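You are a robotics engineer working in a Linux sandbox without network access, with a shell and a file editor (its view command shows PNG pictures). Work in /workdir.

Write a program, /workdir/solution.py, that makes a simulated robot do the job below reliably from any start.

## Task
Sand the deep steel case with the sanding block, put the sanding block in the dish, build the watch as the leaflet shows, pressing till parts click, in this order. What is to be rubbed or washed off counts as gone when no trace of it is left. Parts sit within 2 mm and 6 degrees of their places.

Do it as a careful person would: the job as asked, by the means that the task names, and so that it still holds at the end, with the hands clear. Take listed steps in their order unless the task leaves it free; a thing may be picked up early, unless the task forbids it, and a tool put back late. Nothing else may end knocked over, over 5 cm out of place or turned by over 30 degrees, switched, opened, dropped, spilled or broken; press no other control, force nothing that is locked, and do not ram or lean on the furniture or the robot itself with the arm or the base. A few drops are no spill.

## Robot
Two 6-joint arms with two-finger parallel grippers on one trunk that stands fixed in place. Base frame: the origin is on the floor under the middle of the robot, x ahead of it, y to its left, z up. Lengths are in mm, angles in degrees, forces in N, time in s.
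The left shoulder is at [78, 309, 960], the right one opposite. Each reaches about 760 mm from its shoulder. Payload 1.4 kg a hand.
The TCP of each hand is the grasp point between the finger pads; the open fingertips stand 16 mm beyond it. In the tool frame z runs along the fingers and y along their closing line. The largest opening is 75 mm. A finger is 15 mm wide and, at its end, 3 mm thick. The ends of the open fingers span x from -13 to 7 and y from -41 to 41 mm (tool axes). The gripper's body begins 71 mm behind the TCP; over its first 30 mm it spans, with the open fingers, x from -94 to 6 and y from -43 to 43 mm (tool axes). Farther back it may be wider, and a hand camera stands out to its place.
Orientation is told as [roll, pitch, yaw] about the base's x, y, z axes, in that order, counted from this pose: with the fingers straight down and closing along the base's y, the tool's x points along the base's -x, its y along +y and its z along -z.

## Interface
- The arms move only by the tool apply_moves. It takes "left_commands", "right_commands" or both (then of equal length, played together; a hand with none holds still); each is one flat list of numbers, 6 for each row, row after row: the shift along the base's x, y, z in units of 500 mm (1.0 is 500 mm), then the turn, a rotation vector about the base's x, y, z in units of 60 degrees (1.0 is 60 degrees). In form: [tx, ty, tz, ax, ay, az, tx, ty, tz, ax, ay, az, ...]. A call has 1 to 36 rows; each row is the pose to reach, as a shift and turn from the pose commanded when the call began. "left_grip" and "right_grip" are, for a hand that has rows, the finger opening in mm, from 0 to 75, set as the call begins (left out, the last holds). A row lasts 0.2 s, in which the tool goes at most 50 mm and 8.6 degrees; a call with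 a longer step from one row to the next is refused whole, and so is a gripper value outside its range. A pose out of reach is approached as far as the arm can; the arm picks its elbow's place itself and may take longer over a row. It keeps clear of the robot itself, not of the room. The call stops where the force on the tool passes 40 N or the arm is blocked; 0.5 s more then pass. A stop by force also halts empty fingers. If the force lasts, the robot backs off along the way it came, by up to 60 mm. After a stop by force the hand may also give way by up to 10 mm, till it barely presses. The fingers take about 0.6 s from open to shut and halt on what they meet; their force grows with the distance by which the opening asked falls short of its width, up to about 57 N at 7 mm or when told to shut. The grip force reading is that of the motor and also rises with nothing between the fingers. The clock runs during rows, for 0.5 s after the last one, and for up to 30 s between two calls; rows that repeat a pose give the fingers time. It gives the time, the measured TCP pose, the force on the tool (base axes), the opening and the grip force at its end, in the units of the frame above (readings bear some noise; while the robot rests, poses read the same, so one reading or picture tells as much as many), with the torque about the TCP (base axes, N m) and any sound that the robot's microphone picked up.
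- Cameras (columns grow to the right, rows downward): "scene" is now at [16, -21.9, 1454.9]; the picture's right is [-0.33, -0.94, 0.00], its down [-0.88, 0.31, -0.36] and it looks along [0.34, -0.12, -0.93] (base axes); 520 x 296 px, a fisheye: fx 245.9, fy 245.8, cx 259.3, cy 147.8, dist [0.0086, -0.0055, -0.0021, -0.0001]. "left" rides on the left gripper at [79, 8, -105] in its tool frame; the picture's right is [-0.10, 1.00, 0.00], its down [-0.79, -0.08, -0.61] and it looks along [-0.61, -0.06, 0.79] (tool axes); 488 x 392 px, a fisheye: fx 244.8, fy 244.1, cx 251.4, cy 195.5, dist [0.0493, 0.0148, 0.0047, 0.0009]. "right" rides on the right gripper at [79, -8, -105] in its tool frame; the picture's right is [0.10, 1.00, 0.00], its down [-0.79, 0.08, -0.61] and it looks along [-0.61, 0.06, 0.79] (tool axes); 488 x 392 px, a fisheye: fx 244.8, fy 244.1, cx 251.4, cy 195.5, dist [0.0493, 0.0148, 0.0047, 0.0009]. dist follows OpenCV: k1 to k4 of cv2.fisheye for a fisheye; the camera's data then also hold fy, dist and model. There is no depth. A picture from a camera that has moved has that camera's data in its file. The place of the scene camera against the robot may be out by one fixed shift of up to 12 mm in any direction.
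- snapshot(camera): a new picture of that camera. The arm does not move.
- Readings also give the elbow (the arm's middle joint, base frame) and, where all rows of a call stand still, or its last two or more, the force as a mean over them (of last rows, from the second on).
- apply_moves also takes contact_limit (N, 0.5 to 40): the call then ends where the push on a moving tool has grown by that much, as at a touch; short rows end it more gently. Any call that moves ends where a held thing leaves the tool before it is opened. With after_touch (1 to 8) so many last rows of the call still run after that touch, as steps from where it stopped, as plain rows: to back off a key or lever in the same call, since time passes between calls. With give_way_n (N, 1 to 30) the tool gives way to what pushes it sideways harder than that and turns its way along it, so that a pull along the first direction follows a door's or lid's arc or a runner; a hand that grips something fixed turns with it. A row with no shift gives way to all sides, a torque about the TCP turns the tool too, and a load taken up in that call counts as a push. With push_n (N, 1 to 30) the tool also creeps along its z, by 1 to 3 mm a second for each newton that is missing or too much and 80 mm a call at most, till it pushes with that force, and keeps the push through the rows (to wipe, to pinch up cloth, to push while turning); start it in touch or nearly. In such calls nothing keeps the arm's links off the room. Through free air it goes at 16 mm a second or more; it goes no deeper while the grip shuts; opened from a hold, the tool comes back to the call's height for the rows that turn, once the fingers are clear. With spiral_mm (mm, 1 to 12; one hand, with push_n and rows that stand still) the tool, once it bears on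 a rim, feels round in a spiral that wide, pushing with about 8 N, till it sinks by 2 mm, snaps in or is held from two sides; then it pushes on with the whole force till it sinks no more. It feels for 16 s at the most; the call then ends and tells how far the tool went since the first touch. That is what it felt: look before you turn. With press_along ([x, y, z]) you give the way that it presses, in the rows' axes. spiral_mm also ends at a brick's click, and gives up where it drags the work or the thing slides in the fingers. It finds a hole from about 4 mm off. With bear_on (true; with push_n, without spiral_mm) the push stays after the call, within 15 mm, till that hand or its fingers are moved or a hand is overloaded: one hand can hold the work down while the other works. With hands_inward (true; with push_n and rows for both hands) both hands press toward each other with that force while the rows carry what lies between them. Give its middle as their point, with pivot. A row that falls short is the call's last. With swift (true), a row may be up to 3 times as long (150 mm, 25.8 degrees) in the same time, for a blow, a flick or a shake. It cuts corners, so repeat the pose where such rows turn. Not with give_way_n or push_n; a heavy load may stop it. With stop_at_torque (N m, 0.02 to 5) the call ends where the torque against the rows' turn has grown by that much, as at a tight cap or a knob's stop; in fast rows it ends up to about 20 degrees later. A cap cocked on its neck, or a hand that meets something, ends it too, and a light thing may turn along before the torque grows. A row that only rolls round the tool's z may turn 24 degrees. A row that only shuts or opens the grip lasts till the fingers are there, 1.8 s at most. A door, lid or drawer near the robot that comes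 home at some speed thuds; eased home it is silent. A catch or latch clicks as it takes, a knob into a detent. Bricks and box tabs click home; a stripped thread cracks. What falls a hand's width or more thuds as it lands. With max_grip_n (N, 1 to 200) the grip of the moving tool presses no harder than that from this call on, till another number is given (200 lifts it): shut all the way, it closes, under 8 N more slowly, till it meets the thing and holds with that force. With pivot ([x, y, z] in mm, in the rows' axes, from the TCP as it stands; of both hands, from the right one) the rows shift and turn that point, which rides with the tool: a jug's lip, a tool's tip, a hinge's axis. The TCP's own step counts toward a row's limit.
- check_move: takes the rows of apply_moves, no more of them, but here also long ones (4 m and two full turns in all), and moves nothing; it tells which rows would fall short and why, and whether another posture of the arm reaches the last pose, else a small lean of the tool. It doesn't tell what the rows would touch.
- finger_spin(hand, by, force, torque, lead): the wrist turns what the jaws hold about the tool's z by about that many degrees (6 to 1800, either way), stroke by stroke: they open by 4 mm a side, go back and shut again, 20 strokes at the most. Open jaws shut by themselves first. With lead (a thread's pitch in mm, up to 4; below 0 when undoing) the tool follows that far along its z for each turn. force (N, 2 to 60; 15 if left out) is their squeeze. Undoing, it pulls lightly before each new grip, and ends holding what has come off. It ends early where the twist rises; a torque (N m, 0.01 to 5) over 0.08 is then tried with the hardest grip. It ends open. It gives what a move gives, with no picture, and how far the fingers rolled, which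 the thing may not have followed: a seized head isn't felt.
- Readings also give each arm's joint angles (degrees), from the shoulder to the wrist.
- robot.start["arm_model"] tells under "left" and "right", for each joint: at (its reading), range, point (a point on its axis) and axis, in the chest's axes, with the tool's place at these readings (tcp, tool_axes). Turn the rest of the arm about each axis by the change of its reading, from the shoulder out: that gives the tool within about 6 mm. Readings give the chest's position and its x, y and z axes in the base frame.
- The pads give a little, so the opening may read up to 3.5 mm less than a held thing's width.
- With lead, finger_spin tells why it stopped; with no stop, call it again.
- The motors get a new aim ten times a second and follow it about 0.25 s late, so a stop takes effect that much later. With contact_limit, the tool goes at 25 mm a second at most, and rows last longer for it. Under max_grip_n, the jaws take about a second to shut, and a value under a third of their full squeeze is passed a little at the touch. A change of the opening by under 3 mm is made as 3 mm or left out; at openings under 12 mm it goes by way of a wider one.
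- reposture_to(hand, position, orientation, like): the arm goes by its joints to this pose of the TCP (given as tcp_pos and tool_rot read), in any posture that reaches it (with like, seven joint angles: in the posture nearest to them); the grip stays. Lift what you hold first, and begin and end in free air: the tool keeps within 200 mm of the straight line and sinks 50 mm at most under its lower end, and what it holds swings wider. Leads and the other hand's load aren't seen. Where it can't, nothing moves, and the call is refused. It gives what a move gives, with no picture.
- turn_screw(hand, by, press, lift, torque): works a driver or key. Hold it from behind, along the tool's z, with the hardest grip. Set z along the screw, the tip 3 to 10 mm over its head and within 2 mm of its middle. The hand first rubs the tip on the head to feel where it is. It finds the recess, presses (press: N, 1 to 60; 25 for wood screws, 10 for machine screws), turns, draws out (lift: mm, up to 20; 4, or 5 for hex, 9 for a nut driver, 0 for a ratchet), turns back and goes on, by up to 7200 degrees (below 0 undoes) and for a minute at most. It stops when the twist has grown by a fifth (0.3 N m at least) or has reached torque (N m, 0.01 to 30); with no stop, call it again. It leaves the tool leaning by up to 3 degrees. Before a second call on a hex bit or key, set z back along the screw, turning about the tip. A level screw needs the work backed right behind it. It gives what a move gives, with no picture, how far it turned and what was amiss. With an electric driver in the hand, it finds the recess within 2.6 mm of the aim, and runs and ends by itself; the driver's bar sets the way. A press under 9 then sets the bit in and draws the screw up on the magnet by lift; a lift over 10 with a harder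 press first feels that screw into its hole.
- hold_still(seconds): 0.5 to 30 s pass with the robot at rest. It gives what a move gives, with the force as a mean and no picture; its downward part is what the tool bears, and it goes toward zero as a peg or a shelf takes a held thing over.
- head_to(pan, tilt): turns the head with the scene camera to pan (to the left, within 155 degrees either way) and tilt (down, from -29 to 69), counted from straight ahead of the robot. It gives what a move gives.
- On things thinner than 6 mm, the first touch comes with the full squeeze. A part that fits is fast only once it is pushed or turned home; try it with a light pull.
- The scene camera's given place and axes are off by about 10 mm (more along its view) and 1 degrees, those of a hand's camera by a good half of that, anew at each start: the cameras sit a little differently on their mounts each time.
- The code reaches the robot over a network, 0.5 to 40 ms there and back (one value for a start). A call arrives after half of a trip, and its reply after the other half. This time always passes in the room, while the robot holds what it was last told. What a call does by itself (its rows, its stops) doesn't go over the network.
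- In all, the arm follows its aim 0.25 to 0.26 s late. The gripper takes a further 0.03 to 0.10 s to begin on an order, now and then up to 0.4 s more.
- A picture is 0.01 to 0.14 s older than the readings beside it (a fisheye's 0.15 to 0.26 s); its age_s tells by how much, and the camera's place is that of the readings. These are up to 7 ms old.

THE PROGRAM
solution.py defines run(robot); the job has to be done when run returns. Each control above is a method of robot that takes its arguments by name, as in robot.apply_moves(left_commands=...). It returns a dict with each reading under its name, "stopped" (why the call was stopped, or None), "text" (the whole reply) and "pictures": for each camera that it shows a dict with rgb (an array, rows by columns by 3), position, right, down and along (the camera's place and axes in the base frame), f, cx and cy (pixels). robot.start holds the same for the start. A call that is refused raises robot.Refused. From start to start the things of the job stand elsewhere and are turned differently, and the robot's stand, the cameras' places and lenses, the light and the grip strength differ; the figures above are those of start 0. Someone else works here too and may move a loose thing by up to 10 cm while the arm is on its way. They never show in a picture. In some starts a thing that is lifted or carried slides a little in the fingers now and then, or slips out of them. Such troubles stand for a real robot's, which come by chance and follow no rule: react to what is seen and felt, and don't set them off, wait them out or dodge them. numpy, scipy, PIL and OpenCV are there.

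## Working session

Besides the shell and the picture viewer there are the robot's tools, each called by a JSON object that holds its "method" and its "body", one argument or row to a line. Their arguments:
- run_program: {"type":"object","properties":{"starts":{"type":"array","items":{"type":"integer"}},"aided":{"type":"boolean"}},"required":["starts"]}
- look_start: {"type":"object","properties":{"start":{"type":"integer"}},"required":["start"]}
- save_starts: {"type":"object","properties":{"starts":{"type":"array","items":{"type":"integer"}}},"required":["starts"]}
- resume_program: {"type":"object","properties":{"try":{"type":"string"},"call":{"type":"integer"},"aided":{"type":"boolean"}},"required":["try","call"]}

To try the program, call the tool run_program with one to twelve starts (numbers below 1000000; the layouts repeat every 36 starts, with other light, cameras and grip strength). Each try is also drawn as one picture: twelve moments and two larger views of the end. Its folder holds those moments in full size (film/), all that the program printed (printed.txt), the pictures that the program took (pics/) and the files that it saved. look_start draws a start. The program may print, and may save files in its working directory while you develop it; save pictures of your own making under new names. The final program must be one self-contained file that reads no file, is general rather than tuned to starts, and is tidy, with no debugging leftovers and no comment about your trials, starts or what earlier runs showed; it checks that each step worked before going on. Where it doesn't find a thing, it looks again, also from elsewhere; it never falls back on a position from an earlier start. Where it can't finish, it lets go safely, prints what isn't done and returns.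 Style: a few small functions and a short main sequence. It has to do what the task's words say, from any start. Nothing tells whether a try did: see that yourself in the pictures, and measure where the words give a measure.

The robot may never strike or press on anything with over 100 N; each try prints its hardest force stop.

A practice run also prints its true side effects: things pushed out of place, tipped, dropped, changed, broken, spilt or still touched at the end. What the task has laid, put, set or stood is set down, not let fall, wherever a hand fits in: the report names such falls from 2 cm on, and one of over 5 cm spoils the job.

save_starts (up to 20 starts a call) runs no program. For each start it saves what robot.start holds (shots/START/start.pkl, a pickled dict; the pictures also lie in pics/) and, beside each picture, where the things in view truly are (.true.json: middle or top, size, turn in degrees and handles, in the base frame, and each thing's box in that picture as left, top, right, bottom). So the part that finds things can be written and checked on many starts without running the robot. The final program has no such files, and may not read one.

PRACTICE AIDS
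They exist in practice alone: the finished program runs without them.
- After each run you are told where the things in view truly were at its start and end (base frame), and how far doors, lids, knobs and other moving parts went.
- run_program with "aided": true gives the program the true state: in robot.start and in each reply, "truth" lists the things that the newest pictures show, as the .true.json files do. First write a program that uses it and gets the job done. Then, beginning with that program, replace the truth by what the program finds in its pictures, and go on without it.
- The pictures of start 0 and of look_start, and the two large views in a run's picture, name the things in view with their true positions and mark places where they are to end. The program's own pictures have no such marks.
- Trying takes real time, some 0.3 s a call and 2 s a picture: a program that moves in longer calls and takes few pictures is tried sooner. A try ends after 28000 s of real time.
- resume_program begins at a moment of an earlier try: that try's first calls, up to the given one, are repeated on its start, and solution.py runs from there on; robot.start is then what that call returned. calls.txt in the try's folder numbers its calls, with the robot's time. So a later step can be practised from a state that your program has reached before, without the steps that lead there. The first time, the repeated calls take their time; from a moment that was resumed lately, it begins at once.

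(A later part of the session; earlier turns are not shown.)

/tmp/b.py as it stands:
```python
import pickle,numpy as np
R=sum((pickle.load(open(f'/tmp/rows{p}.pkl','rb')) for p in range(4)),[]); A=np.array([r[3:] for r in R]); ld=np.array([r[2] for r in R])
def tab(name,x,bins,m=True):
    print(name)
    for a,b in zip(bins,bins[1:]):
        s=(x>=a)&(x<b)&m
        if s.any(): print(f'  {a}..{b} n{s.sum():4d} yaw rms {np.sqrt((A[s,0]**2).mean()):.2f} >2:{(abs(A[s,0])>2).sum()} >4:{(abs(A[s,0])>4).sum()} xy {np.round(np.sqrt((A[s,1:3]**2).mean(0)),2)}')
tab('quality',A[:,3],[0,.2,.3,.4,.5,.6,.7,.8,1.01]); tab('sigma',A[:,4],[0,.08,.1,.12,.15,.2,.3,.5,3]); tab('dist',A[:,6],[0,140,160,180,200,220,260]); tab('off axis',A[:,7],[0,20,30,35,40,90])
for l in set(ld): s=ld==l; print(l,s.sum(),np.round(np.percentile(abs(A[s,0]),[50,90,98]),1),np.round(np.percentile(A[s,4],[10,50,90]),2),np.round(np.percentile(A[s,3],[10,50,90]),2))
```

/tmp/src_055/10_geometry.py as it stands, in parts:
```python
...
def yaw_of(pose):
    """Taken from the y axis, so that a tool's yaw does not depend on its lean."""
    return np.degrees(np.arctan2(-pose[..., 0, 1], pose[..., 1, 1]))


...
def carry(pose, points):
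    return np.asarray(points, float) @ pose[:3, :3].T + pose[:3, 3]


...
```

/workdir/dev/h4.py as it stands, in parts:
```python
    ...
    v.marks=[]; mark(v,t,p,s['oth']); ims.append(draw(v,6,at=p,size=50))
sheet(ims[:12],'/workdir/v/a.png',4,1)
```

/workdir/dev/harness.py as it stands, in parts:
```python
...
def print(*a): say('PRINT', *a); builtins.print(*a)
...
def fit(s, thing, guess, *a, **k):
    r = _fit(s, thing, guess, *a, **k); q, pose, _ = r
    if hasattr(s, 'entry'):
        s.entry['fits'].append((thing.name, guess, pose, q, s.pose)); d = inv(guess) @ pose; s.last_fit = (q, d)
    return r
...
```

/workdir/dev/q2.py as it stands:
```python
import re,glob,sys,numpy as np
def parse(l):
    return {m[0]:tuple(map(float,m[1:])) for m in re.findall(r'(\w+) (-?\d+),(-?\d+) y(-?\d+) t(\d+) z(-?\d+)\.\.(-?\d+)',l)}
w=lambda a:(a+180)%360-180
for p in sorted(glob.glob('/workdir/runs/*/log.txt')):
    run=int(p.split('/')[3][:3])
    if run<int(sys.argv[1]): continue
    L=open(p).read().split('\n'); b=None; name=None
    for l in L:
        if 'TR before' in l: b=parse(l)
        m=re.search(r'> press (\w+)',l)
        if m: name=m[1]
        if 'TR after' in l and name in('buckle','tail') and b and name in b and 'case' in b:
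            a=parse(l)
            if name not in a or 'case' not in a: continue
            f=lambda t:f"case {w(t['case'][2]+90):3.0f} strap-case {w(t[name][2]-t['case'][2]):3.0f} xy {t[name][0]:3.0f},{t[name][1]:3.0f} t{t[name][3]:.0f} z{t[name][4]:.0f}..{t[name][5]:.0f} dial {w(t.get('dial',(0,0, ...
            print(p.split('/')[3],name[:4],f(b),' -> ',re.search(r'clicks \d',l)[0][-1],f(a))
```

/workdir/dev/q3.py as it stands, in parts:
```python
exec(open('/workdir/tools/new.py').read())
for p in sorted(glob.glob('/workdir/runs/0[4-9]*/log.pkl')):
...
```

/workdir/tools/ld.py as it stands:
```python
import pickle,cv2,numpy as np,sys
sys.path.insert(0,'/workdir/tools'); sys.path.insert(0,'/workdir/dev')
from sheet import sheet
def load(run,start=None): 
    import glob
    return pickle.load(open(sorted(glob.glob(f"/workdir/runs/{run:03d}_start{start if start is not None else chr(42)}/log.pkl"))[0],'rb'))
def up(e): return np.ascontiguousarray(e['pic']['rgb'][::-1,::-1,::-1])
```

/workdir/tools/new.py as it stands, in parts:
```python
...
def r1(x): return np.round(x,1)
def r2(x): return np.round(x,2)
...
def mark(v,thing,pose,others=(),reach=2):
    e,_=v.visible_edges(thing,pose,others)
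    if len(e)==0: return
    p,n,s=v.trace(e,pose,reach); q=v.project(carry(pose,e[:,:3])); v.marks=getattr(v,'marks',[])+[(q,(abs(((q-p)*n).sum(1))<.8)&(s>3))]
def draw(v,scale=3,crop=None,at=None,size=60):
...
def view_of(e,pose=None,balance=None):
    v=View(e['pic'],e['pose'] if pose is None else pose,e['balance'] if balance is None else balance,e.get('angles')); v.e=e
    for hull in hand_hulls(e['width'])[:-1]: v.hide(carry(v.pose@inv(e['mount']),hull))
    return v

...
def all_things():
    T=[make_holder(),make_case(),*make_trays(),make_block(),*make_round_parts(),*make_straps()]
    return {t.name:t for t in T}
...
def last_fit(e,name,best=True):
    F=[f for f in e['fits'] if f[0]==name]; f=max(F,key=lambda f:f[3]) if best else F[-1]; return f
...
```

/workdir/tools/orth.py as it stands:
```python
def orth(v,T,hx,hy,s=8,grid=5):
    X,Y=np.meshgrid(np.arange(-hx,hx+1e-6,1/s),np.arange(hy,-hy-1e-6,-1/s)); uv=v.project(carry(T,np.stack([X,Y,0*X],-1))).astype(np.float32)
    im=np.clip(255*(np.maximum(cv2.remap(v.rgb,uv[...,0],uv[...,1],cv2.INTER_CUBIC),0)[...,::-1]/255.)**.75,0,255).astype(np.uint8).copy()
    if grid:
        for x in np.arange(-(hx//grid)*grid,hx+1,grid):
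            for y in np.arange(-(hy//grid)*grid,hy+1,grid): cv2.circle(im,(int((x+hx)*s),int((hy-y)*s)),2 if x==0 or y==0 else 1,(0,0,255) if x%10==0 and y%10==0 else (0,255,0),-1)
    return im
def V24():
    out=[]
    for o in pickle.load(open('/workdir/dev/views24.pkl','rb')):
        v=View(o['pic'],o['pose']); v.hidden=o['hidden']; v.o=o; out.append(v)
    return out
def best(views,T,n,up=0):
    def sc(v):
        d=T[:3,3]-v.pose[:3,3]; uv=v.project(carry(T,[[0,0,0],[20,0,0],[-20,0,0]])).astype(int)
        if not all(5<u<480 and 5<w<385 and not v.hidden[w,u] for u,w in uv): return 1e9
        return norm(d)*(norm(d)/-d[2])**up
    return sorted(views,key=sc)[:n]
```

```bash
cd /workdir && python3 dev/q2.py 56 && python3 dev/q3.py 56 | sed 's/  */ /g' && for s in 291 293 305 307 292 297; do echo == $s; grep -E "   case \(|> align|> pinch|> spin_dial|PRINT|STEP" runs/056_start$s/log.txt | sed -E 's/^ *[0-9.]+ +//; s/case \([^)]*\) T\[[^]]*y(-?[0-9]+)[^]]*\] E\[.* (-?[0-9.]+)d\]/\1(\2)/; s/@[0-9]+//; s/PRINT the left arm does not make out the case/BLIND/' | tr '\n' ' ' | cut -c1-900; echo; done
```

```text
056_start291 buck case   0 strap-case   0 xy   0, 70 t1 z22..28 dial   0  ->  0 case   0 strap-case   1 xy  -1, 70 t0 z22..26 dial   0
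056_start291 buck case   0 strap-case   1 xy  -1, 70 t0 z22..26 dial   0  ->  1 case   1 strap-case   0 xy  -1, 67 t0 z22..26 dial  -1
056_start291 tail case  -1 strap-case   0 xy  -2,-81 t0 z23..28 dial   1  ->  1 case  -7 strap-case   1 xy  -9,-82 t0 z22..26 dial   1
056_start293 buck case   1 strap-case   0 xy  -1, 67 t1 z22..28 dial   2  ->  1 case   1 strap-case   0 xy  -1, 67 t0 z22..26 dial   2
056_start293 tail case   0 strap-case   0 xy   0,-82 t0 z23..28 dial   1  ->  1 case   0 strap-case   0 xy   0,-82 t0 z22..26 dial   1
056_start297 buck case   0 strap-case   0 xy   0, 67 t1 z22..28 dial   0  ->  1 case   0 strap-case   0 xy   0, 67 t0 z22..26 dial   0
056_start297 tail case   0 strap-case   1 xy   0,-81 t0 z23..28 dial  -1  ->  1 case   0 strap-case   1 xy   0,-81 t0 z22..26 dial  -1
056_start305 buck case   2 strap-case  -2 xy  -2, 67 t1 z22..28 dial   1  ->  1 case   1 strap-case  -1 xy  -1, 67 t0 z22..26 dial   2
056_start305 tail case   0 strap-case   6 xy   6,-81 t0 z23..28 dial   1  ->  1 case   1 strap-case   6 xy   8,-81 t0 z22..26 dial   1
056_start307 buck case   0 strap-case  -1 xy   0, 65 t1 z22..28 dial   2  ->  1 case  -1 strap-case  -1 xy   2, 66 t0 z22..26 dial   2
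056_start307 tail case  -1 strap-case  -3 xy  -4,-85 t0 z22..26 dial   2  ->  0 case  -1 strap-case  -2 xy  -4,-85 t0 z22..26 dial   2
056_start307 tail case  -1 strap-case  -2 xy  -4,-85 t0 z22..26 dial   2  ->  1 case  -1 strap-case  -3 xy  -4,-82 t0 z22..26 dial   2
56 291 buck #64-67 grip[64. 1. 1.] goal -0.0 bel -0.2 | case 0 0 0 0 0 | held 1 t 5 end[ 1.9 27.3] z28 | free 4 t 1 end[ 0.2 27.4] z22
56 291 tail #91-94 grip[64. -0. -3.] goal 0.2 bel 0.2 | case 1 -2 -8 -6 -5 | held 0 t 7 end[ 1.2 -23.3] z27 | free -12 t28 end[ -3. -24.5] z4
56 291 tail #124-126 grip[66. -0. 3.] goal -1.0 bel -0.9 | case -1 -1 -1 -1 | held -1 t 7 end[ -0.8 -24.3] z27 | free -1 t 0 end[ -0.8 -24.3] z23
56 293 buck #57-60 grip[27. 0. 5.] goal 0.2 bel 0.5 | case 0 2 2 2 4 | held 0 t 5 end[-1.8 25.3] z24 | free 0 t 1 end[-1.8 24.3] z22
56 293 tail #73-74 grip[56. 0. 1.] goal 0.8 bel 0.6 | case 1 1 0 | held 0 t 0 end[ 2.2 -25.3] z28 | free 0 t 0 end[ 0.2 -25.3] z23
56 297 buck #64-66 grip[18. -0. 2.] goal -0.4 bel -0.5 | case 0 0 0 0 | held 0 t 7 end[ 0.2 23.3] z28 | free 2 t 1 end[-0.3 24.3] z22
56 297 tail #80-81 grip[55. 0. 1.] goal -0.0 bel -0.3 | case 0 -4 -4 | held -1 t 0 end[ 2.2 -25.3] z29 | free -1 t 0 end[ -1.8 -24.3] z23
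56 305 buck #78-80 grip[43. 0. 3.] goal -0.9 bel -1.1 | case -1 2 2 2 | held -1 t 7 end[ 0.5 24.3] z26 | free 0 t 1 end[-1.8 24.3] z22
56 305 tail #90-92 grip[68. 0. -2.] goal 1.4 bel 1.2 | case 1 -3 -2 -6 | held 1 t 6 end[ 0.2 -26.3] z23 | free 0 t 0 end[ -1.8 -24.3] z23
56 307 buck #76-78 grip[36. -0. 3.] goal -0.3 bel -0.4 | case 0 0 0 0 | held 0 t13 end[ 0.2 22.3] z28 | free -1 t 1 end[-0.5 22.3] z22
56 307 tail #89-90 grip[70. -0. -2.] goal -1.3 bel -1.3 | case -1 -1 -1 | held -2 t 1 end[ 2.2 -28.3] z28 | free -4 t 0 end[ 0.2 -28.4] z22
== 291
STEP 1  STEP 2  STEP 3  STEP 4  STEP 5  STEP 6  -90(0.2) -90(0.5) STEP 7  STEP 8  STEP 9  -90(-0.0) -90(0.5) > align buckle strap  -90(0.1) > align buckle strap  -90(0.2) > align buckle strap  -90(0.4) STEP 10  -89(-0.8) BLIND BLIND BLIND BLIND BLIND BLIND BLIND BLIND BLIND BLIND -95(0.6) > pinch bezel 4.41  -91(-0.0) -91(-0.2) STEP 11  STEP 12  STEP 13  

== 293
STEP 1  STEP 2  STEP 3  STEP 4  STEP 5  STEP 6  -90(0.2) -90(0.2) STEP 7  STEP 8  STEP 9  -90(0.2) -86(0.4) > pinch bezel -4.39  -89(-0.1) STEP 10  -89(-0.2) -90(0.0) STEP 11  STEP 12  STEP 13  

== 305
STEP 1  STEP 2  STEP 3  STEP 4  STEP 5  STEP 6  -90(0.1) -90(0.4) STEP 7  STEP 8  > pinch bezel  > pinch bezel  PRINT the bezel did not click STEP 9  -91(0.1) -88(0.0) STEP 10  -89(0.4) -96(0.4) > pinch bezel 5.61  -90(0.4) STEP 11  STEP 12  STEP 13  

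== 307
STEP 1  STEP 2  STEP 3  STEP 4  STEP 5  STEP 6  -90(0.5) -90(0.2) STEP 7  STEP 8  STEP 9  -90(-0.3) -90(0.1) STEP 10  -91(-0.3) -91(-0.7) STEP 11  STEP 12  STEP 13  

== 292
STEP 1  STEP 2  STEP 3  STEP 4  STEP 5  STEP 6  -90(0.2) -90(0.3) STEP 7  STEP 8  STEP 9  -90(-0.2) PRINT the fingers missed the buckle strap -90(-0.2) PRINT the buckle strap is not to be seen -90(-0.3) PRINT the buckle strap is not to be seen -90(-0.3) PRINT the buckle strap is not to be seen -90(-0.3) PRINT the buckle strap is not to be seen -90(-0.2) PRINT the buckle strap is not to be seen -90(-0.3) PRINT the buckle strap is not to be seen -90(-0.4) PRINT the buckle strap is not to be seen -90(-0.3) 

== 297
STEP 1  STEP 2  STEP 3  STEP 4  STEP 5  STEP 6  -90(0.1) -90(0.2) STEP 7  STEP 8  STEP 9  -90(0.0) PRINT the buckle strap slipped out -90(-0.4) -90(-0.1) > align buckle strap  -90(0.2) STEP 10  -90(-0.0) -94(-0.0) > pinch bezel 4.00  -90(-0.2) > align tail strap  -90(-0.2) STEP 11  STEP 12  STEP 13  
```

```bash
cd /workdir && for s in 291 297 305 293 307; do echo == $s; awk '/> land.*24.4/{f=1} /> (straighten|press)/{f=0} f' runs/056_start$s/log.txt | grep -E "> land|arrive|look #|grip|detect (tail|buckle)" | sed -E 's/^ *[0-9.]+ +//; s/  */ /g; s/ F \[.*//; s/look (#[0-9]+) [a-z]+ \([^)]*\)/\1/; s/ T\[[^]]*\]//; s/\.0 / /g' | cut -c1-190; done
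```

```text
== 291
> land left case (0 24.4 6.7 y90 t7.0) [0.50 1 2] @408
#64 holder 0.52 shift [-0.4 -0.4 -0.3] | load q 0.66 d [-0 0.1 0.1][0 0 -0.1] at (-1.7 24.1 46.3 y89.4 t6.8) E[-0.7 -0.2 -1.7 -0.6d]
arrive [0.5 -0.4 -0.9]
arrive [1 0.6 0.2]
arrive [-0.1 -0.4 -1.2]
#65 holder 0.43 shift [0 0 0] | load q 0.58 d [-0 0.1 0.1][-0.1 0.1 -0.4] at (-0.8 24.8 27.2 y89.4 t6.8) E[-0.8 -1.5 -0.9 -0.6d]
arrive [-0.5 -0.3 -0.5]
#66 holder 0.45 shift [0 0 0] | load q 0.62 d [-0 0 0][-0 0 -0] at (-0.5 25.1 28 y90 t6.8) E[-0.9 -2.2 -1.1 -1.0d]
arrive [-0.8 -0.1 -1.2]
arrive [-0.1 0.3 0.8]
#67 holder 0.45 shift [0 -0.1 -0] | load q 0.62 d [-0 -0 0][-0 0 0] at (0.5 25.8 29.1 y89.9 t7.0) E[-0.8 -1.5 -0.9 -1.1d]
grip 30.5 -> 30.8 drift [-0.8 0.6 -0.3]
detect buckle strap ok #68 0.54 q 0.60 next [] (-0.4 24.4 21.8 y93.8 t0.1) E[-0.5 -2.9 -1.1 -0.2d]
#68 holder 0.49 shift [0.3 -0.5 -0.2]
> land right case (0 -24.4 6.7 y-90 t7.0) [0.50 1 2] @600
#91 holder 0.80 shift [0 -0.1 0.2] | load q 0.80 d [0 -0.1 -0.2][0 -0.3 0.1] at (0.3 -24.3 49.5 y-89.7 t7.0) E[0.1 -1 -0.5 0.3d]
arrive [1.1 0.1 0.4]
arrive [-0.7 -0.6 -0.2]
arrive [-1.4 -0.6 -1.3]
#92 holder 0.62 shift [0.3 -0.3 -0] | load q 0.62 d [0.2 0 0.1][-0 -0.1 -0] at (-1.1 -24.3 27.4 y-89.7 t6.7) E[-0.2 -0 0.1 0.3d]
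arrive [2.2 -1.3 3]
arrive [1.2 -1.1 2.4]
#93 holder 0.67 shift [0.2 -0.4 -0.4] | load q 0.65 d [0.1 0.1 0][-0 -0.5 -0.1] at (0.9 -24.2 30.6 y-89.8 t7.1) E[-0.4 -0.9 0.6 0.2d]
arrive [1.2 -1 1.4]
#94 holder 0.66 shift [0.1 -0 0.1] | load q 0.69 d [0.1 -0.1 -0][-0 -0.2 0.1] at (0.6 -23.6 29.9 y-89.8 t7.2) E[-0.6 -0.3 0.8 0.2d]
grip 29 -> 29.2 drift [-1.1 -1.6 -2.7]
detect tail strap NO #95 0.14 q 0.26 next [] (-3.7 -24.9 21.5 y-89.7 t0.1) E[11.3 -1.6 3.2 12.3d]
#95 holder 0.70 shift [-0.4 0.7 0.1]
> land right case (0 -24.4 6.7 y-90 t7.0) [0.50 1 2] @827
#124 holder 0.82 shift [-0 2.1 0.4] | load q 0.80 d [0.1 -0.1 -0.3][0 -0.4 0.1] at (-0.8 -21.5 49.1 y-91 t7.2) E[-0.3 -0.1 -0.7 -0.0d]
arrive [0.7 0.6 0.6]
arrive [-0 0.6 -0.2]
#125 holder 0.63 shift [0.7 -0.9 -0.3] | load q 0.65 d [0.2 0 0.1][-0 -0.1 0] at (-0.4 -24.5 28.2 y-91.2 t7.1) E[-1 0.8 -0.1 -0.2d]
arrive [0.6 0.8 0.7]
#126 holder 0.65 shift [0.3 -0.5 -0.2] | load q 0.66 d [0.2 0 0][-0 -0.1 -0] at (-0.5 -24.2 29 y-90.9 t7.0) E[0.2 0.1 -0.2 0.1d]
grip 29 -> 28.5 drift [-0.2 -1 -0.7]
detect tail strap ok #127 0.47 q 0.60 next [] (-0.9 -23.7 21.8 y-90.5 t0.3) E[0.4 0.7 -1.2 0.5d]
#127 holder 0.75 shift [-0.3 0.4 0.1]
== 297
> land right case (0 24.4 6.7 y90 t7.0) [0.50 1 2] @404
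#64 holder 0.93 shift [-0.5 -0.6 -0.8] | load q 0.85 d [0 0 -0.1][-0.1 0.1 0] at (-0.1 22.5 46.3 y89.5 t6.8) E[-0.1 0.2 -0.9 -0.5d]
arrive [1.4 0.1 4.2]
arrive [1.4 0.5 3.9]
arrive [1.3 0.1 0.4]
#65 holder 0.91 shift [0.6 -0.9 -0.4] | load q 0.85 d [-0.1 0.1 -0.1][0 -0.1 -0] at (0.9 23.9 28.1 y89.3 t6.9) E[-0.1 0.5 -0.6 -0.7d]
arrive [1.3 -0.1 3.2]
arrive [1.2 -1 1.3]
#66 holder 0.90 shift [-0.1 -0 0.1] | load q 0.85 d [0 0 0][0 0 -0] at (0.1 23.8 29.7 y89.5 t7.2) E[0 0.5 -0.3 -0.5d]
grip 30.5 -> 30.4 drift [0.6 -0.4 0.2]
detect buckle strap ok #67 0.56 q 0.74 next [] (0.3 23.6 21.7 y92.6 t0.0) E[0.2 -0.7 -1.3 0.6d]
#67 holder 0.95 shift [-0.6 0.5 0.2]
> land right case (0 -24.4 5.5 y-90 t0.0) [0.50 1 2] @522
#80 holder 0.72 shift [-0.9 1.1 0.5] | load q 0.87 d [-0.2 -0 -0][0.1 0.3 0] at (-1.5 -21.9 48.5 y-90.4 t0.7) E[-0.1 -0.6 -1.3 -0.4d]
arrive [0.8 -0.1 -0.1]
arrive [-0 -0.2 -1]
arrive [0.4 -0.3 0.5]
#81 holder 0.59 shift [0 0 0] | load q 0.82 d [0.1 -0 0.2][-0.1 0 -0] at (0.3 -24.6 28.2 y-90.4 t0.3) E[-1.3 0.7 -1.3 0.6d]
grip 29 -> 28.9 drift [0.8 -0.6 -1.1]
detect tail strap ok #82 0.68 q 0.80 next [] (-2 -24.4 21.7 y-91.3 t0.2) E[-0.5 -0.1 -1.3 -0.3d]
#82 holder 0.74 shift [0.3 -0.5 -0.2]
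== 305
> land left case (0 24.4 6.7 y90 t7.0) [0.50 1 2] @516
#78 holder 0.96 shift [-0.7 -0.8 -0.3] | load q 0.73 d [0.2 0.1 -0.2][-0.2 -0.6 -0.1] at (-3.6 22.3 43.2 y88.5 t6.7) E[-0.9 1 0.5 -0.5d]
arrive [-0.2 -0.8 1.1]
arrive [0.6 -1.4 2.1]
arrive [0.3 -0.6 -0.4]
#79 holder 0.85 shift [0.2 1.5 -1.7] | load q 0.50 d [0.1 0.2 0.1][-0.1 0 -0.3] at (0.8 25.9 26.3 y89.1 t7.1) E[-0.9 -0.4 -0.6 0.1d]
arrive [0.6 -0.2 -0.4]
#80 holder 0.90 shift [0.1 0.1 0.2] | load q 0.60 d [0.1 0 0.1][-0.1 -0 -0] at (0.8 24.9 28.2 y88.9 t7.3) E[0.2 0.6 0.2 -0.1d]
grip 30.5 -> 30.7 drift [-0.1 0.4 0.4]
detect buckle strap ok #81 0.44 q 0.62 next [] (-1.3 25.1 22.3 y90.3 t0.1) E[0.2 0.8 -0.6 0.3d]
#81 holder 0.98 shift [-0.2 -0.3 0.1]
> land right case (0 -24.4 6.7 y-90 t7.0) [0.50 1 2] @599
#90 holder 0.69 shift [-0.6 -0.3 -0.5] | load q 0.82 d [-0 0.1 0.1][0.1 0 -0.1] at (-1.3 -25.7 47 y-88.6 t6.8) E[-0.3 1.6 -1.1 0.4d]
arrive [0.8 0.5 0.8]
arrive [-0.9 -0 -1.7]
arrive [-2 -0.2 -3.5]
#91 holder 0.61 shift [0 0 -0.1] | load q 0.76 d [-0.1 0.8 0.4][0.1 -0.1 -0.6] at (-1.3 -24 25.1 y-89.1 t6.5) E[-0.9 1.3 -0.9 -0.1d]
arrive [-1.5 -0.1 -2.3]
#92 holder 0.60 shift [0 0 0] | load q 0.75 d [-0 0.1 0.3][0.1 -0.1 -0.1] at (-0.5 -23.8 26.3 y-88.9 t6.8) E[-0.8 2.5 -0.8 0.1d]
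grip 29 -> 29.1 drift [-1.2 -1.1 -2.1]
detect tail strap ok #93 0.65 q 0.72 next [] (-1.5 -22.1 21.9 y-89.5 t0.6) E[0.8 2.2 -0.8 0.5d]
#93 holder 0.67 shift [-0 0.1 -0]
== 293
> land right case (0 24.4 5.5 y90 t0.0) [0.50 1 2] @385
#57 holder 0.94 shift [-0.6 -1.9 -1.2] | load q 0.79 d [-0.1 -0.2 0.1][-0 0.1 0.4] at (-0.7 23.4 47.1 y89.8 t0.1) E[0.3 1.1 1.1 -0.2d]
arrive [1.9 1.7 3.5]
arrive [1.7 0.6 0.6]
arrive [0 -0.1 -1.3]
#58 holder 0.86 shift [-0.3 0.5 -0.5] | load q 0.73 d [-0.2 -0.1 0.1][-0 0.2 0.1] at (-1.9 24.3 25.4 y90.3 t0.2) E[0.7 0 0.3 0.3d]
arrive [-0.3 -0.1 0.2]
arrive [-0.4 -1.5 -1.2]
arrive [0.2 0.6 1.1]
#59 holder 0.86 shift [0.9 -0.2 0.1] | load q 0.75 d [-0.2 -0.1 -0][-0.1 0.6 0.1] at (0.7 25.5 28.2 y90.6 t0.3) E[-0 0.2 -0 -0.4d]
arrive [-0.6 0.4 -0.9]
#60 holder 0.88 shift [-0.1 0.4 0.1] | load q 0.74 d [-0 -0 0.1][-0.1 0.3 0] at (-1.2 25.6 26.6 y90.5 t0.4) E[0.2 0.3 -0.6 0.5d]
grip 30.5 -> 30.9 drift [0.3 1.5 2.1]
detect buckle strap ok #61 0.54 q 0.63 next [] (-1.7 23.7 21.7 y89.4 t0.0) E[0.6 -0.6 -1.3 -0.6d]
#61 holder 0.88 shift [0.8 -0.9 -0.5]
> land right case (0 -24.4 5.5 y-90 t0.0) [0.50 1 2] @503
#73 holder 0.69 shift [-0.2 0.4 0.2] | load q 0.88 d [0 0.1 0.3][-0 0.3 -0] at (0 -23.2 47.7 y-89.2 t0.4) E[-0.4 0.1 -0.7 -0.2d]
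arrive [-0.6 1.1 1.3]
arrive [-0.2 0.8 0.6]
#74 holder 0.60 shift [0 0 0] | load q 0.84 d [0.1 -0.1 0.1][-0 0.1 0] at (0.5 -23.6 28.1 y-89.3 t0.2) E[-1.1 1.7 -1.3 0.7d]
grip 29 -> 29 drift [0.3 0 -0.5]
detect tail strap ok #75 0.57 q 0.78 next [] (-0.5 -25.4 21.8 y-89.6 t0.2) E[-0.2 -0.1 -1.3 0.4d]
#75 holder 0.65 shift [0 -0.2 -0.1]
== 307
> land right case (0 24.4 7.8 y90 t14.0) [0.50 1 2] @536
#76 holder 0.77 shift [0.5 0 -1.3] | load q 0.80 d [0 0.1 0][0 -0.2 -0] at (-0.2 23.6 47.5 y89.8 t13.8) E[-0.7 1.3 -0.4 -0.2d]
arrive [-0.5 0.8 0.5]
arrive [-0.2 0.6 2.7]
arrive [1.5 1.5 2.9]
#77 holder 0.73 shift [0.7 -1.3 -0.3] | load q 0.76 d [-0.2 0 0][-0 -0.1 -0.1] at (2.9 23.1 32 y89.5 t14.2) E[-0.5 0.8 -0.7 -0.5d]
arrive [0.7 0.7 1.5]
#78 holder 0.74 shift [0.1 -0.4 -0.2] | load q 0.72 d [-0.3 -0 -0.1][0 -0.1 0.1] at (0.7 22.7 30.6 y89.7 t13.9) E[0.2 0.3 -0.2 -0.3d]
grip 30.5 -> 30 drift [0.1 0.2 0.3]
detect buckle strap ok #79 0.51 q 0.70 next [] (0.4 22.3 21.8 y89.6 t0.1) E[0.4 -0 -1.2 0.6d]
#79 holder 0.72 shift [-0.1 0.4 0.3]
> land right case (0 -24.4 5.5 y-90 t0.0) [0.50 1 2] @620
#89 holder 0.69 shift [0.1 -0.5 0.1] | load q 0.75 d [-0.1 0.1 0.3][0.1 0.2 -0] at (0.3 -27.7 49 y-91.5 t0.4) E[-1.3 2.6 -0.5 0.5d]
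arrive [0.1 -0.2 0.3]
#90 holder 0.61 shift [-0 0.1 0.1] | load q 0.70 d [0 0.1 0.2][0.1 0.1 -0] at (0.1 -25.5 27.7 y-91.4 t0.2) E[-1.5 2.8 -0.5 0.6d]
grip 29 -> 29 drift [-0.7 -0.6 -1.6]
detect tail strap ok #91 0.62 q 0.73 next [] (-1 -26.1 21.7 y-93.1 t0.2) E[-0.3 2.3 -0.7 0.9d]
#91 holder 0.56 shift [-0 -0 0.1]
```

```bash
cd /workdir && cat > dev/hv.py <<'E'
exec(open('/workdir/tools/new.py').read())
# hv.py RUN:START:I ... whole pictures with the holder's last fit
ims=[]
for a in sys.argv[1:]:
    run,st,i=map(int,a.split(':')); e=load(run,st)[i]; f=last_fit(e,'holder'); v=view_of(e,f[4]); T=all_things(); oth=[]
    for n,p in e['things'].items():
        if n==e['load']: p=f[4]@inv(e['mount'])@e['held']
        if p is not None and n not in('holder','shelf'): T[n].pose=p; oth.append(T[n])
    mark(v,T['holder'],f[2],oth); v.marks=[(q,g) for q,g in v.marks]
    im=draw(v,2.5,crop=(0,90,488,392)); cv2.putText(im,f'{a} q{f[3]:.2f} d{r1((inv(f[1])@f[2])[:3,3])}',(3,20),0,.7,(0,0,255),2); ims.append(cv2.resize(im,None,fx=.8,fy=.8,interpolation=cv2.INTER_AREA))
ims+=[0*ims[0]]*(len(ims)%2); cv2.imwrite('/workdir/v/a.png',np.vstack([np.hstack(ims[k:k+2]) for k in range(0,len(ims),2)]))
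E
python3 dev/hv.py 56:291:65 56:307:90 56:305:92 56:291:97
```

```text
(no output)
```

View /workdir/v/a.png

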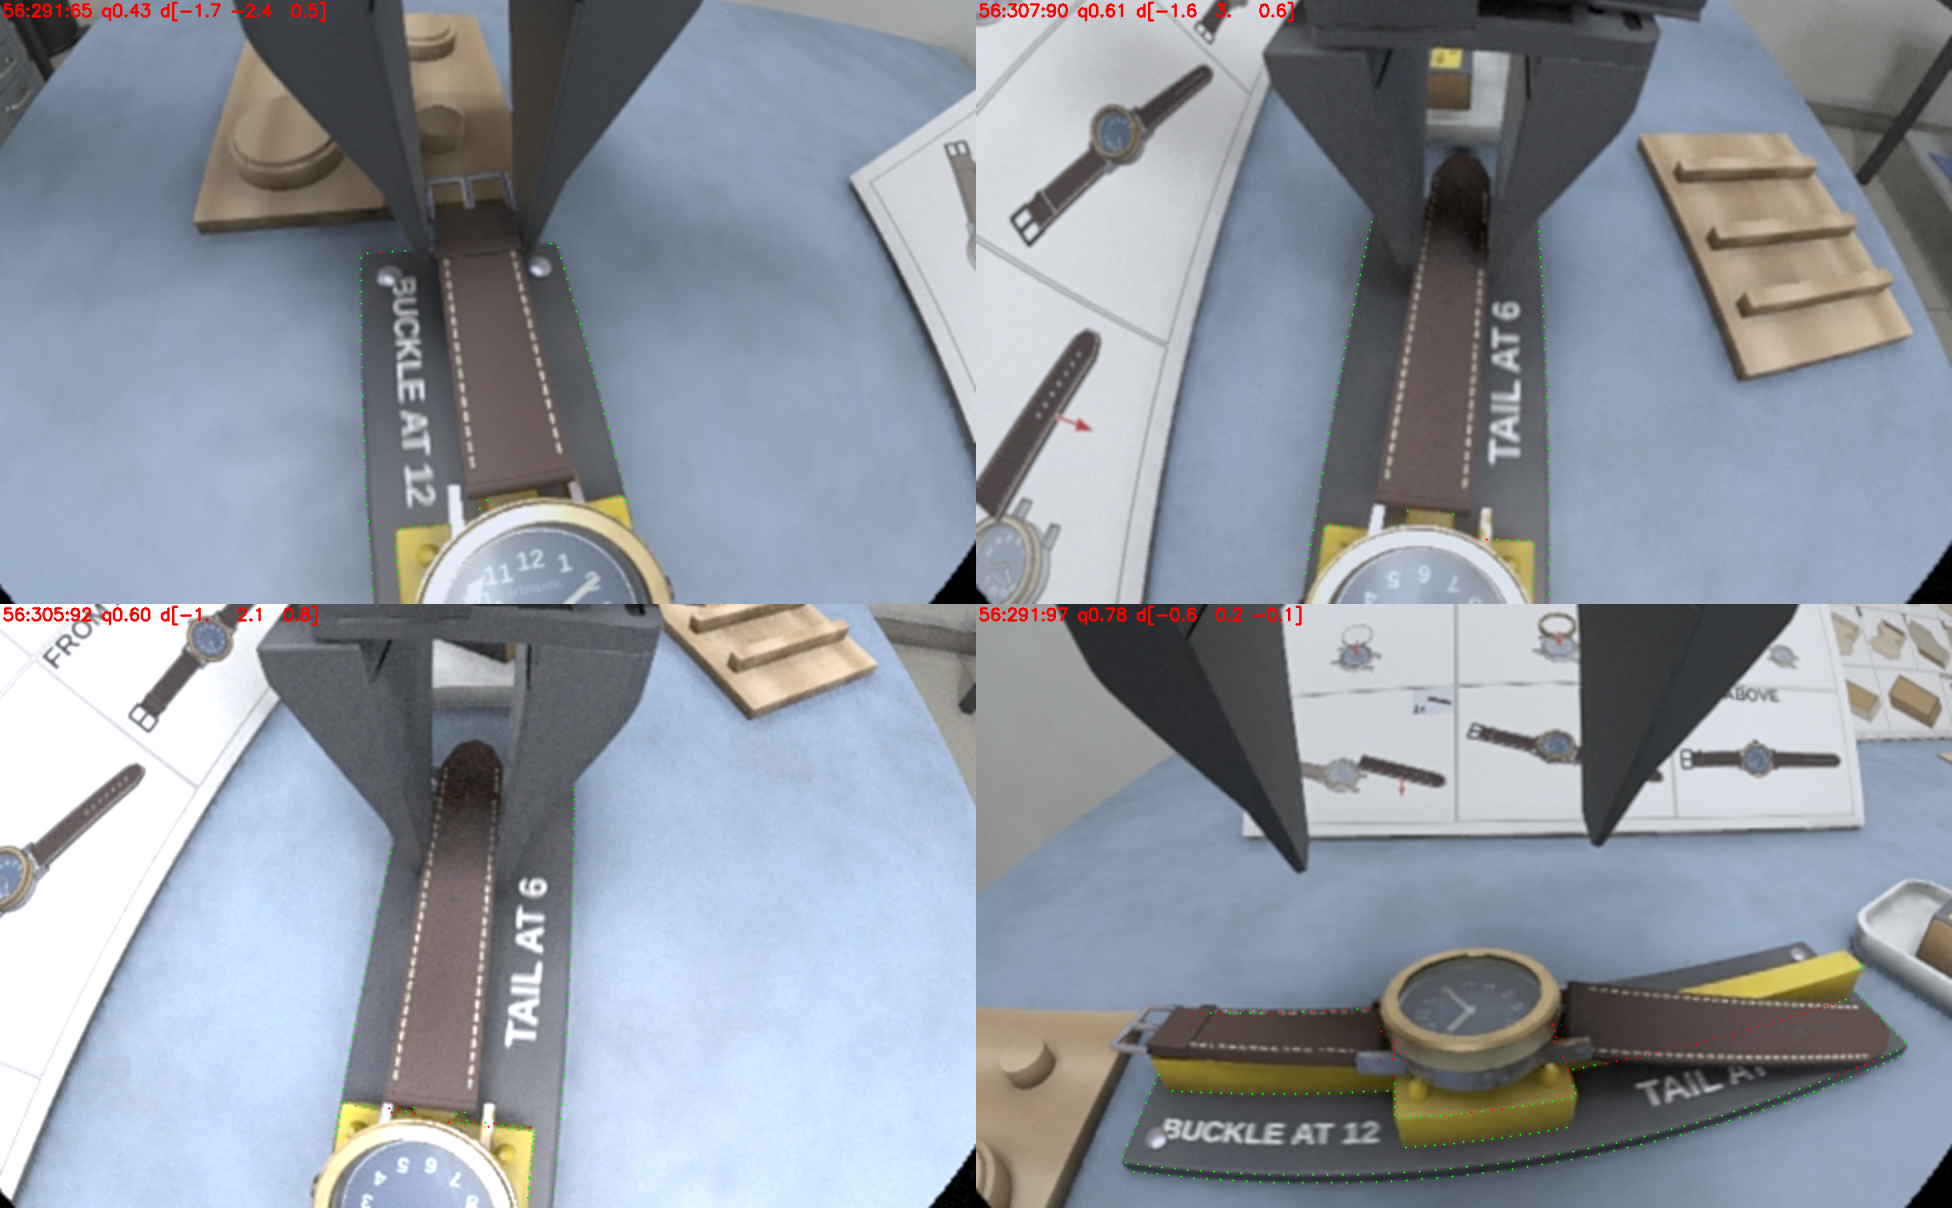

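```bash
cd /workdir && cat > /tmp/a.py <<'E'
exec(open('/workdir/tools/new.py').read())
L=load(56,291); 
for i in range(95,108):
    e=L[i]; F=[f for f in e['fits'] if f[0]=='case']; T=all_things(); oth=[]
    for n,p in e['things'].items():
        if p is not None and n not in('case','shelf'): T[n].pose=p; oth.append(T[n])
    if not F: print(i,'none'); continue
    v=view_of(e,F[0][4]); r=v.fit(T['case'],F[0][1],(1,1,.1,.1,.1,2),(2,2,2),oth)
    print(i,r2(r.quality),r2(np.sqrt(inv(r.certainty)[5,5])),r1(yaw_of(r.pose)),e['truth'].get('deep steel case',{}).get('yaw'),np.round(carry(inv(e['things']['holder']),e['pose'][:3,3])))
L=load(56,305)
for i in range(93,102):
    e=L[i]; print(i,e['tag'][-30:],[ (r2(f[3]),r1(yaw_of(f[2])),r1((inv(e['things']['holder'])@f[2])[:3,3])) for f in e['fits'] if f[0]=='tail strap'],e['truth'].get('tail strap',{}).get('yaw'))
E
python3 /tmp/a.py | sed 's/np.float64//g; s/array//g'; W=190 ./lg 56 292 '> take buckle' 26
```

```text
95 none
96 0.36 0.32 -4.5 -95.0 [-99.  12. 134.]
97 0.33 0.34 -6.1 -95.0 [-96.   9. 131.]
98 0.37 0.26 -3.8 -95.0 [-90.   9. 150.]
99 0.34 0.26 -5.0 -95.0 [-88.   9. 152.]
100 0.37 0.29 -5.7 -95.0 [-89.   9. 149.]
101 0.31 0.37 -5.6 -95.0 [-102.   14.  132.]
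102 0.38 0.24 -5.0 -95.0 [-88.  12. 140.]
103 0.35 0.31 -4.5 -95.0 [-94.   5. 130.]
104 0.45 0.29 -5.9 -95.0 [-87. -36. 138.]
105 0.35 0.32 -4.6 -95.0 [-96.   9. 133.]
106 0.47 0.25 -4.4 -95.0 [-85. -34. 141.]
107 0.29 0.41 -8.7 -95.0 [-105.   18.  113.]
93 fit_strap/lay_on_case [((0.72), (-89.5), ([ -1.5, -22.1,  21.9]))] -90.0
94 fit_strap/straighten/look_at [((0.87), (-90.0), ([ -1. , -24.8,  21.8]))] -90.0
95 fit_strap/straighten/pinch [((0.77), (-90.1), ([ -0.4, -26.8,  21.8])), ((0.58), (-89.5), ([ -0.4, -29.4,  24.3])), ((0.78), (-90.0), ([ -1. , -25.9,  22.3]))] -90.0
96 _strap/straighten/pinch/settle [((0.66), (-89.8), ([ -0.3, -29.1,  21.7])), ((0.57), (-89.5), ([  0.2, -18.8,  24.6])), ((0.66), (-89.9), ([ -0.5, -28.1,  22. ]))] -90.0
97 fit_strap/straighten/look_at [] -84.0
98 fit_strap/click_in/press/press [((0.46), (-86.1), ([  4. , -24. ,  21.8])), ((0.39), (-82.0), ([ -5. , -24.8,  25.3])), ((0.64), (-85.6), ([  3.1, -24. ,  22.3]))] -84.0
99 ap/click_in/press/press/settle [((0.66), (-85.2), ([  4.2, -25.1,  21.8]))] -84.0
100 ap/click_in/press/press/settle [((0.66), (-84.4), ([  4.5, -26.4,  21.8])), ((0.6), (-82.7), ([ -0.5, -24.1,  26.5])), ((0.41), (-82.1), ([ -1.8, -21.7,  19.8]))] -84.0
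101 fit_strap/click_in/press [] -83.0
 534.5 > take buckle strap [0 3.5 3.5 7 7] [] @354
 534.5 route buckle strap right tool (-130.7 -182.8 29.1 y6.6 t4.2) lean -6 goal 0 cpu 0.2
 549 detect buckle strap ok #57 0.56 q 0.60 next [] (-123.4 -183.9 14.9 y-172.8 t10.4) T[-165 -188 -2..28 y7 t27] E[-0.6 -1.4 -3.7 0.2d]
 549 look #57 right (-130.3 -182 45.5 y6.4 t4.2) holder 0.97 shift [0 0.7 0.1]
 549 detect buckle strap any ok #57 0.58 q 0.62 next [0.36] (-123.4 -184.1 15.1 y-173.2 t12.0) T[-165 -188 -2..28 y7 t27] E[-0.5 -1.4 -4.7 -0.2d]
 549 route buckle strap right tool (-133.1 -184.6 32.3 y6.8 t6.2) lean -6 goal 0 cpu 0.2
 557.2 arrive [0.5 -0.1 3.3] F [-0.1, -0.2, 3.8]
 562.6 arrive [0.2 -0.1 3.4] F [-1.5, -0.4, 2.0]
 563.7 detect strap rest ok #58 0.83 q 1.00 next [] (-116 -206.9 0.2 y89.4 t0.8) T[-114 -206 0..17 y-90 t0] E[-2.3 -0.8 0.7 -0.6d]
 563.7 detect tail strap ok #58 0.49 q 0.21 next [] (-92.4 -149.2 17.2 y-91 t0.8) T[-92 -205 17..21 y-90 t0] E[-1.6 -0.9 0.7 -1.0d]
 563.7 detect buckle strap ok #58 0.55 q 0.60 next [] (-123.4 -183.8 14.7 y-172.5 t10.8) T[-165 -188 -2..28 y7 t27] E[-0.5 -1.5 -4.3 0.5d]
 563.7 look #58 right (-131.3 -185.1 19.9 y6.6 t6.4) holder 0.99 shift [0 0 0]
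 569.6 arrive [-0.2 -0.1 3.1] F [-2.7, 0.3, 3.0]
 570.8 detect strap rest ok #59 0.83 q 1.00 next [] (-115.9 -207 -0.1 y89.4 t0.8) T[-114 -206 0..17 y-90 t0] E[-2.2 -1 0.4 -0.6d]
 570.8 detect tail strap ok #59 0.49 q 0.20 next [] (-92.1 -149.4 16.9 y-91.2 t0.9) T[-92 -205 17..21 y-90 t0] E[-1.5 -1 0.5 -1.2d]
 570.8 detect buckle strap ok #59 0.55 q 0.60 next [] (-123.2 -183.9 13.5 y-172.5 t10.1) T[-165 -188 -2..28 y7 t27] E[-0.4 -1.6 -4.9 0.5d]
 570.8 look #59 right (-131.6 -184.8 19.3 y7.2 t5.1) holder 0.95 shift [0.1 0 0.1]
 576.4 arrive [0.5 -0.2 4.1] F [-1.0, 0.7, 3.0]
 577.5 detect strap rest ok #60 0.83 q 1.00 next [] (-115.8 -206.9 -0.1 y89.4 t0.8) T[-114 -206 0..17 y-90 t0] E[-2.1 -0.8 0.4 -0.6d]
 577.5 detect tail strap ok #60 0.50 q 0.21 next [] (-92.1 -149.3 16.9 y-91.2 t0.9) T[-92 -205 17..21 y-90 t0] E[-1.5 -1 0.5 -1.2d]
 577.5 detect buckle strap ok #60 0.53 q 0.57 next [] (-123.3 -183.7 13.5 y-172.5 t10.3) T[-165 -188 -2..28 y7 t27] E[-0.5 -1.4 -5.1 0.5d]
 577.5 look #60 right (-130.7 -185 19.2 y7.4 t4.3) holder 0.95 shift [0 0 0]
 583.1 grip 0 -> 8.1 drift [1 -0.9 1.6]
 584.4 grip 31.5 -> 31.3 drift [0.2 0 0.7]
 584.4 > search buckle strap @385
 592 look #61 right (-171.9 -188.1 125.2 y0.3 t7.9) holder 0.92 shift [-0.1 0.7 -0.3]
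```

```bash
cd /workdir && wc -l src/*.py && cat mk.sh && ls dev | head -100
```

```text
  104 src/10_geometry.py
  107 src/20_shapes.py
  104 src/25_things.py
  166 src/30_view.py
  123 src/35_search.py
  272 src/40_arm.py
  183 src/50_bench.py
  112 src/60_plan.py
  252 src/70_handle.py
  247 src/80_job.py
 1670 total
#!/bin/bash
# ./mk.sh            -> clean solution.py
# ./mk.sh a.py b.py  -> src + dev/a.py + harness + dev/b.py ... ("H" stands for the harness)
cd /workdir; cat src/*.py > solution.py
for f in "$@"; do if [ $f = H ]; then cat dev/harness.py; else cat dev/$f; fi >> solution.py; done
python3 -m py_compile solution.py && wc -l solution.py
an1.py
an2.py
arm0.py
b1.py
ba.py
ba2.py
ba4.pkl
board4.pkl
cal1.py
cal2.py
cal3.py
cal4.py
cal5.py
cam.py
caseviews.pkl
caseviews2.pkl
core0.py
core1.py
core2.py
cy0.py
cy1.py
cy2.py
cy3.py
cy4.py
cy5.py
cy6.py
cy7.py
d1.py
d2.py
d3.py
e1.py
e10.py
e11.py
e12.py
e13.py
e2.py
e3.py
e4.py
e5.py
e6.py
e7.py
e8.py
e9.py
e_body.py
e_drift.py
fing4.pkl
g1.py
g2.py
g3.py
g4.py
g5.py
g6.py
g7.py
geom0.py
h1.py
h2.py
h3.py
h4.py
h5.py
h6.py
h7.py
h8.py
harness.py
holder4.pkl
hrows.pkl
hv.py
hviews.pkl
k1.py
k2.py
k3.py
k4.py
kin.py
ld0.py
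ld1.py
lib0.py
loadviews.pkl
lviews.pkl
m1.pkl
m1.py
m2.py
m3.py
nosand.py
o1.py
o2.py
o3.npy
o3.py
o4.py
o5.py
o6.py
ortho.py
p1.py
p2.py
p3.py
p4.py
p5.py
p6.py
p7.py
p8.py
p9.py
prof.py
```

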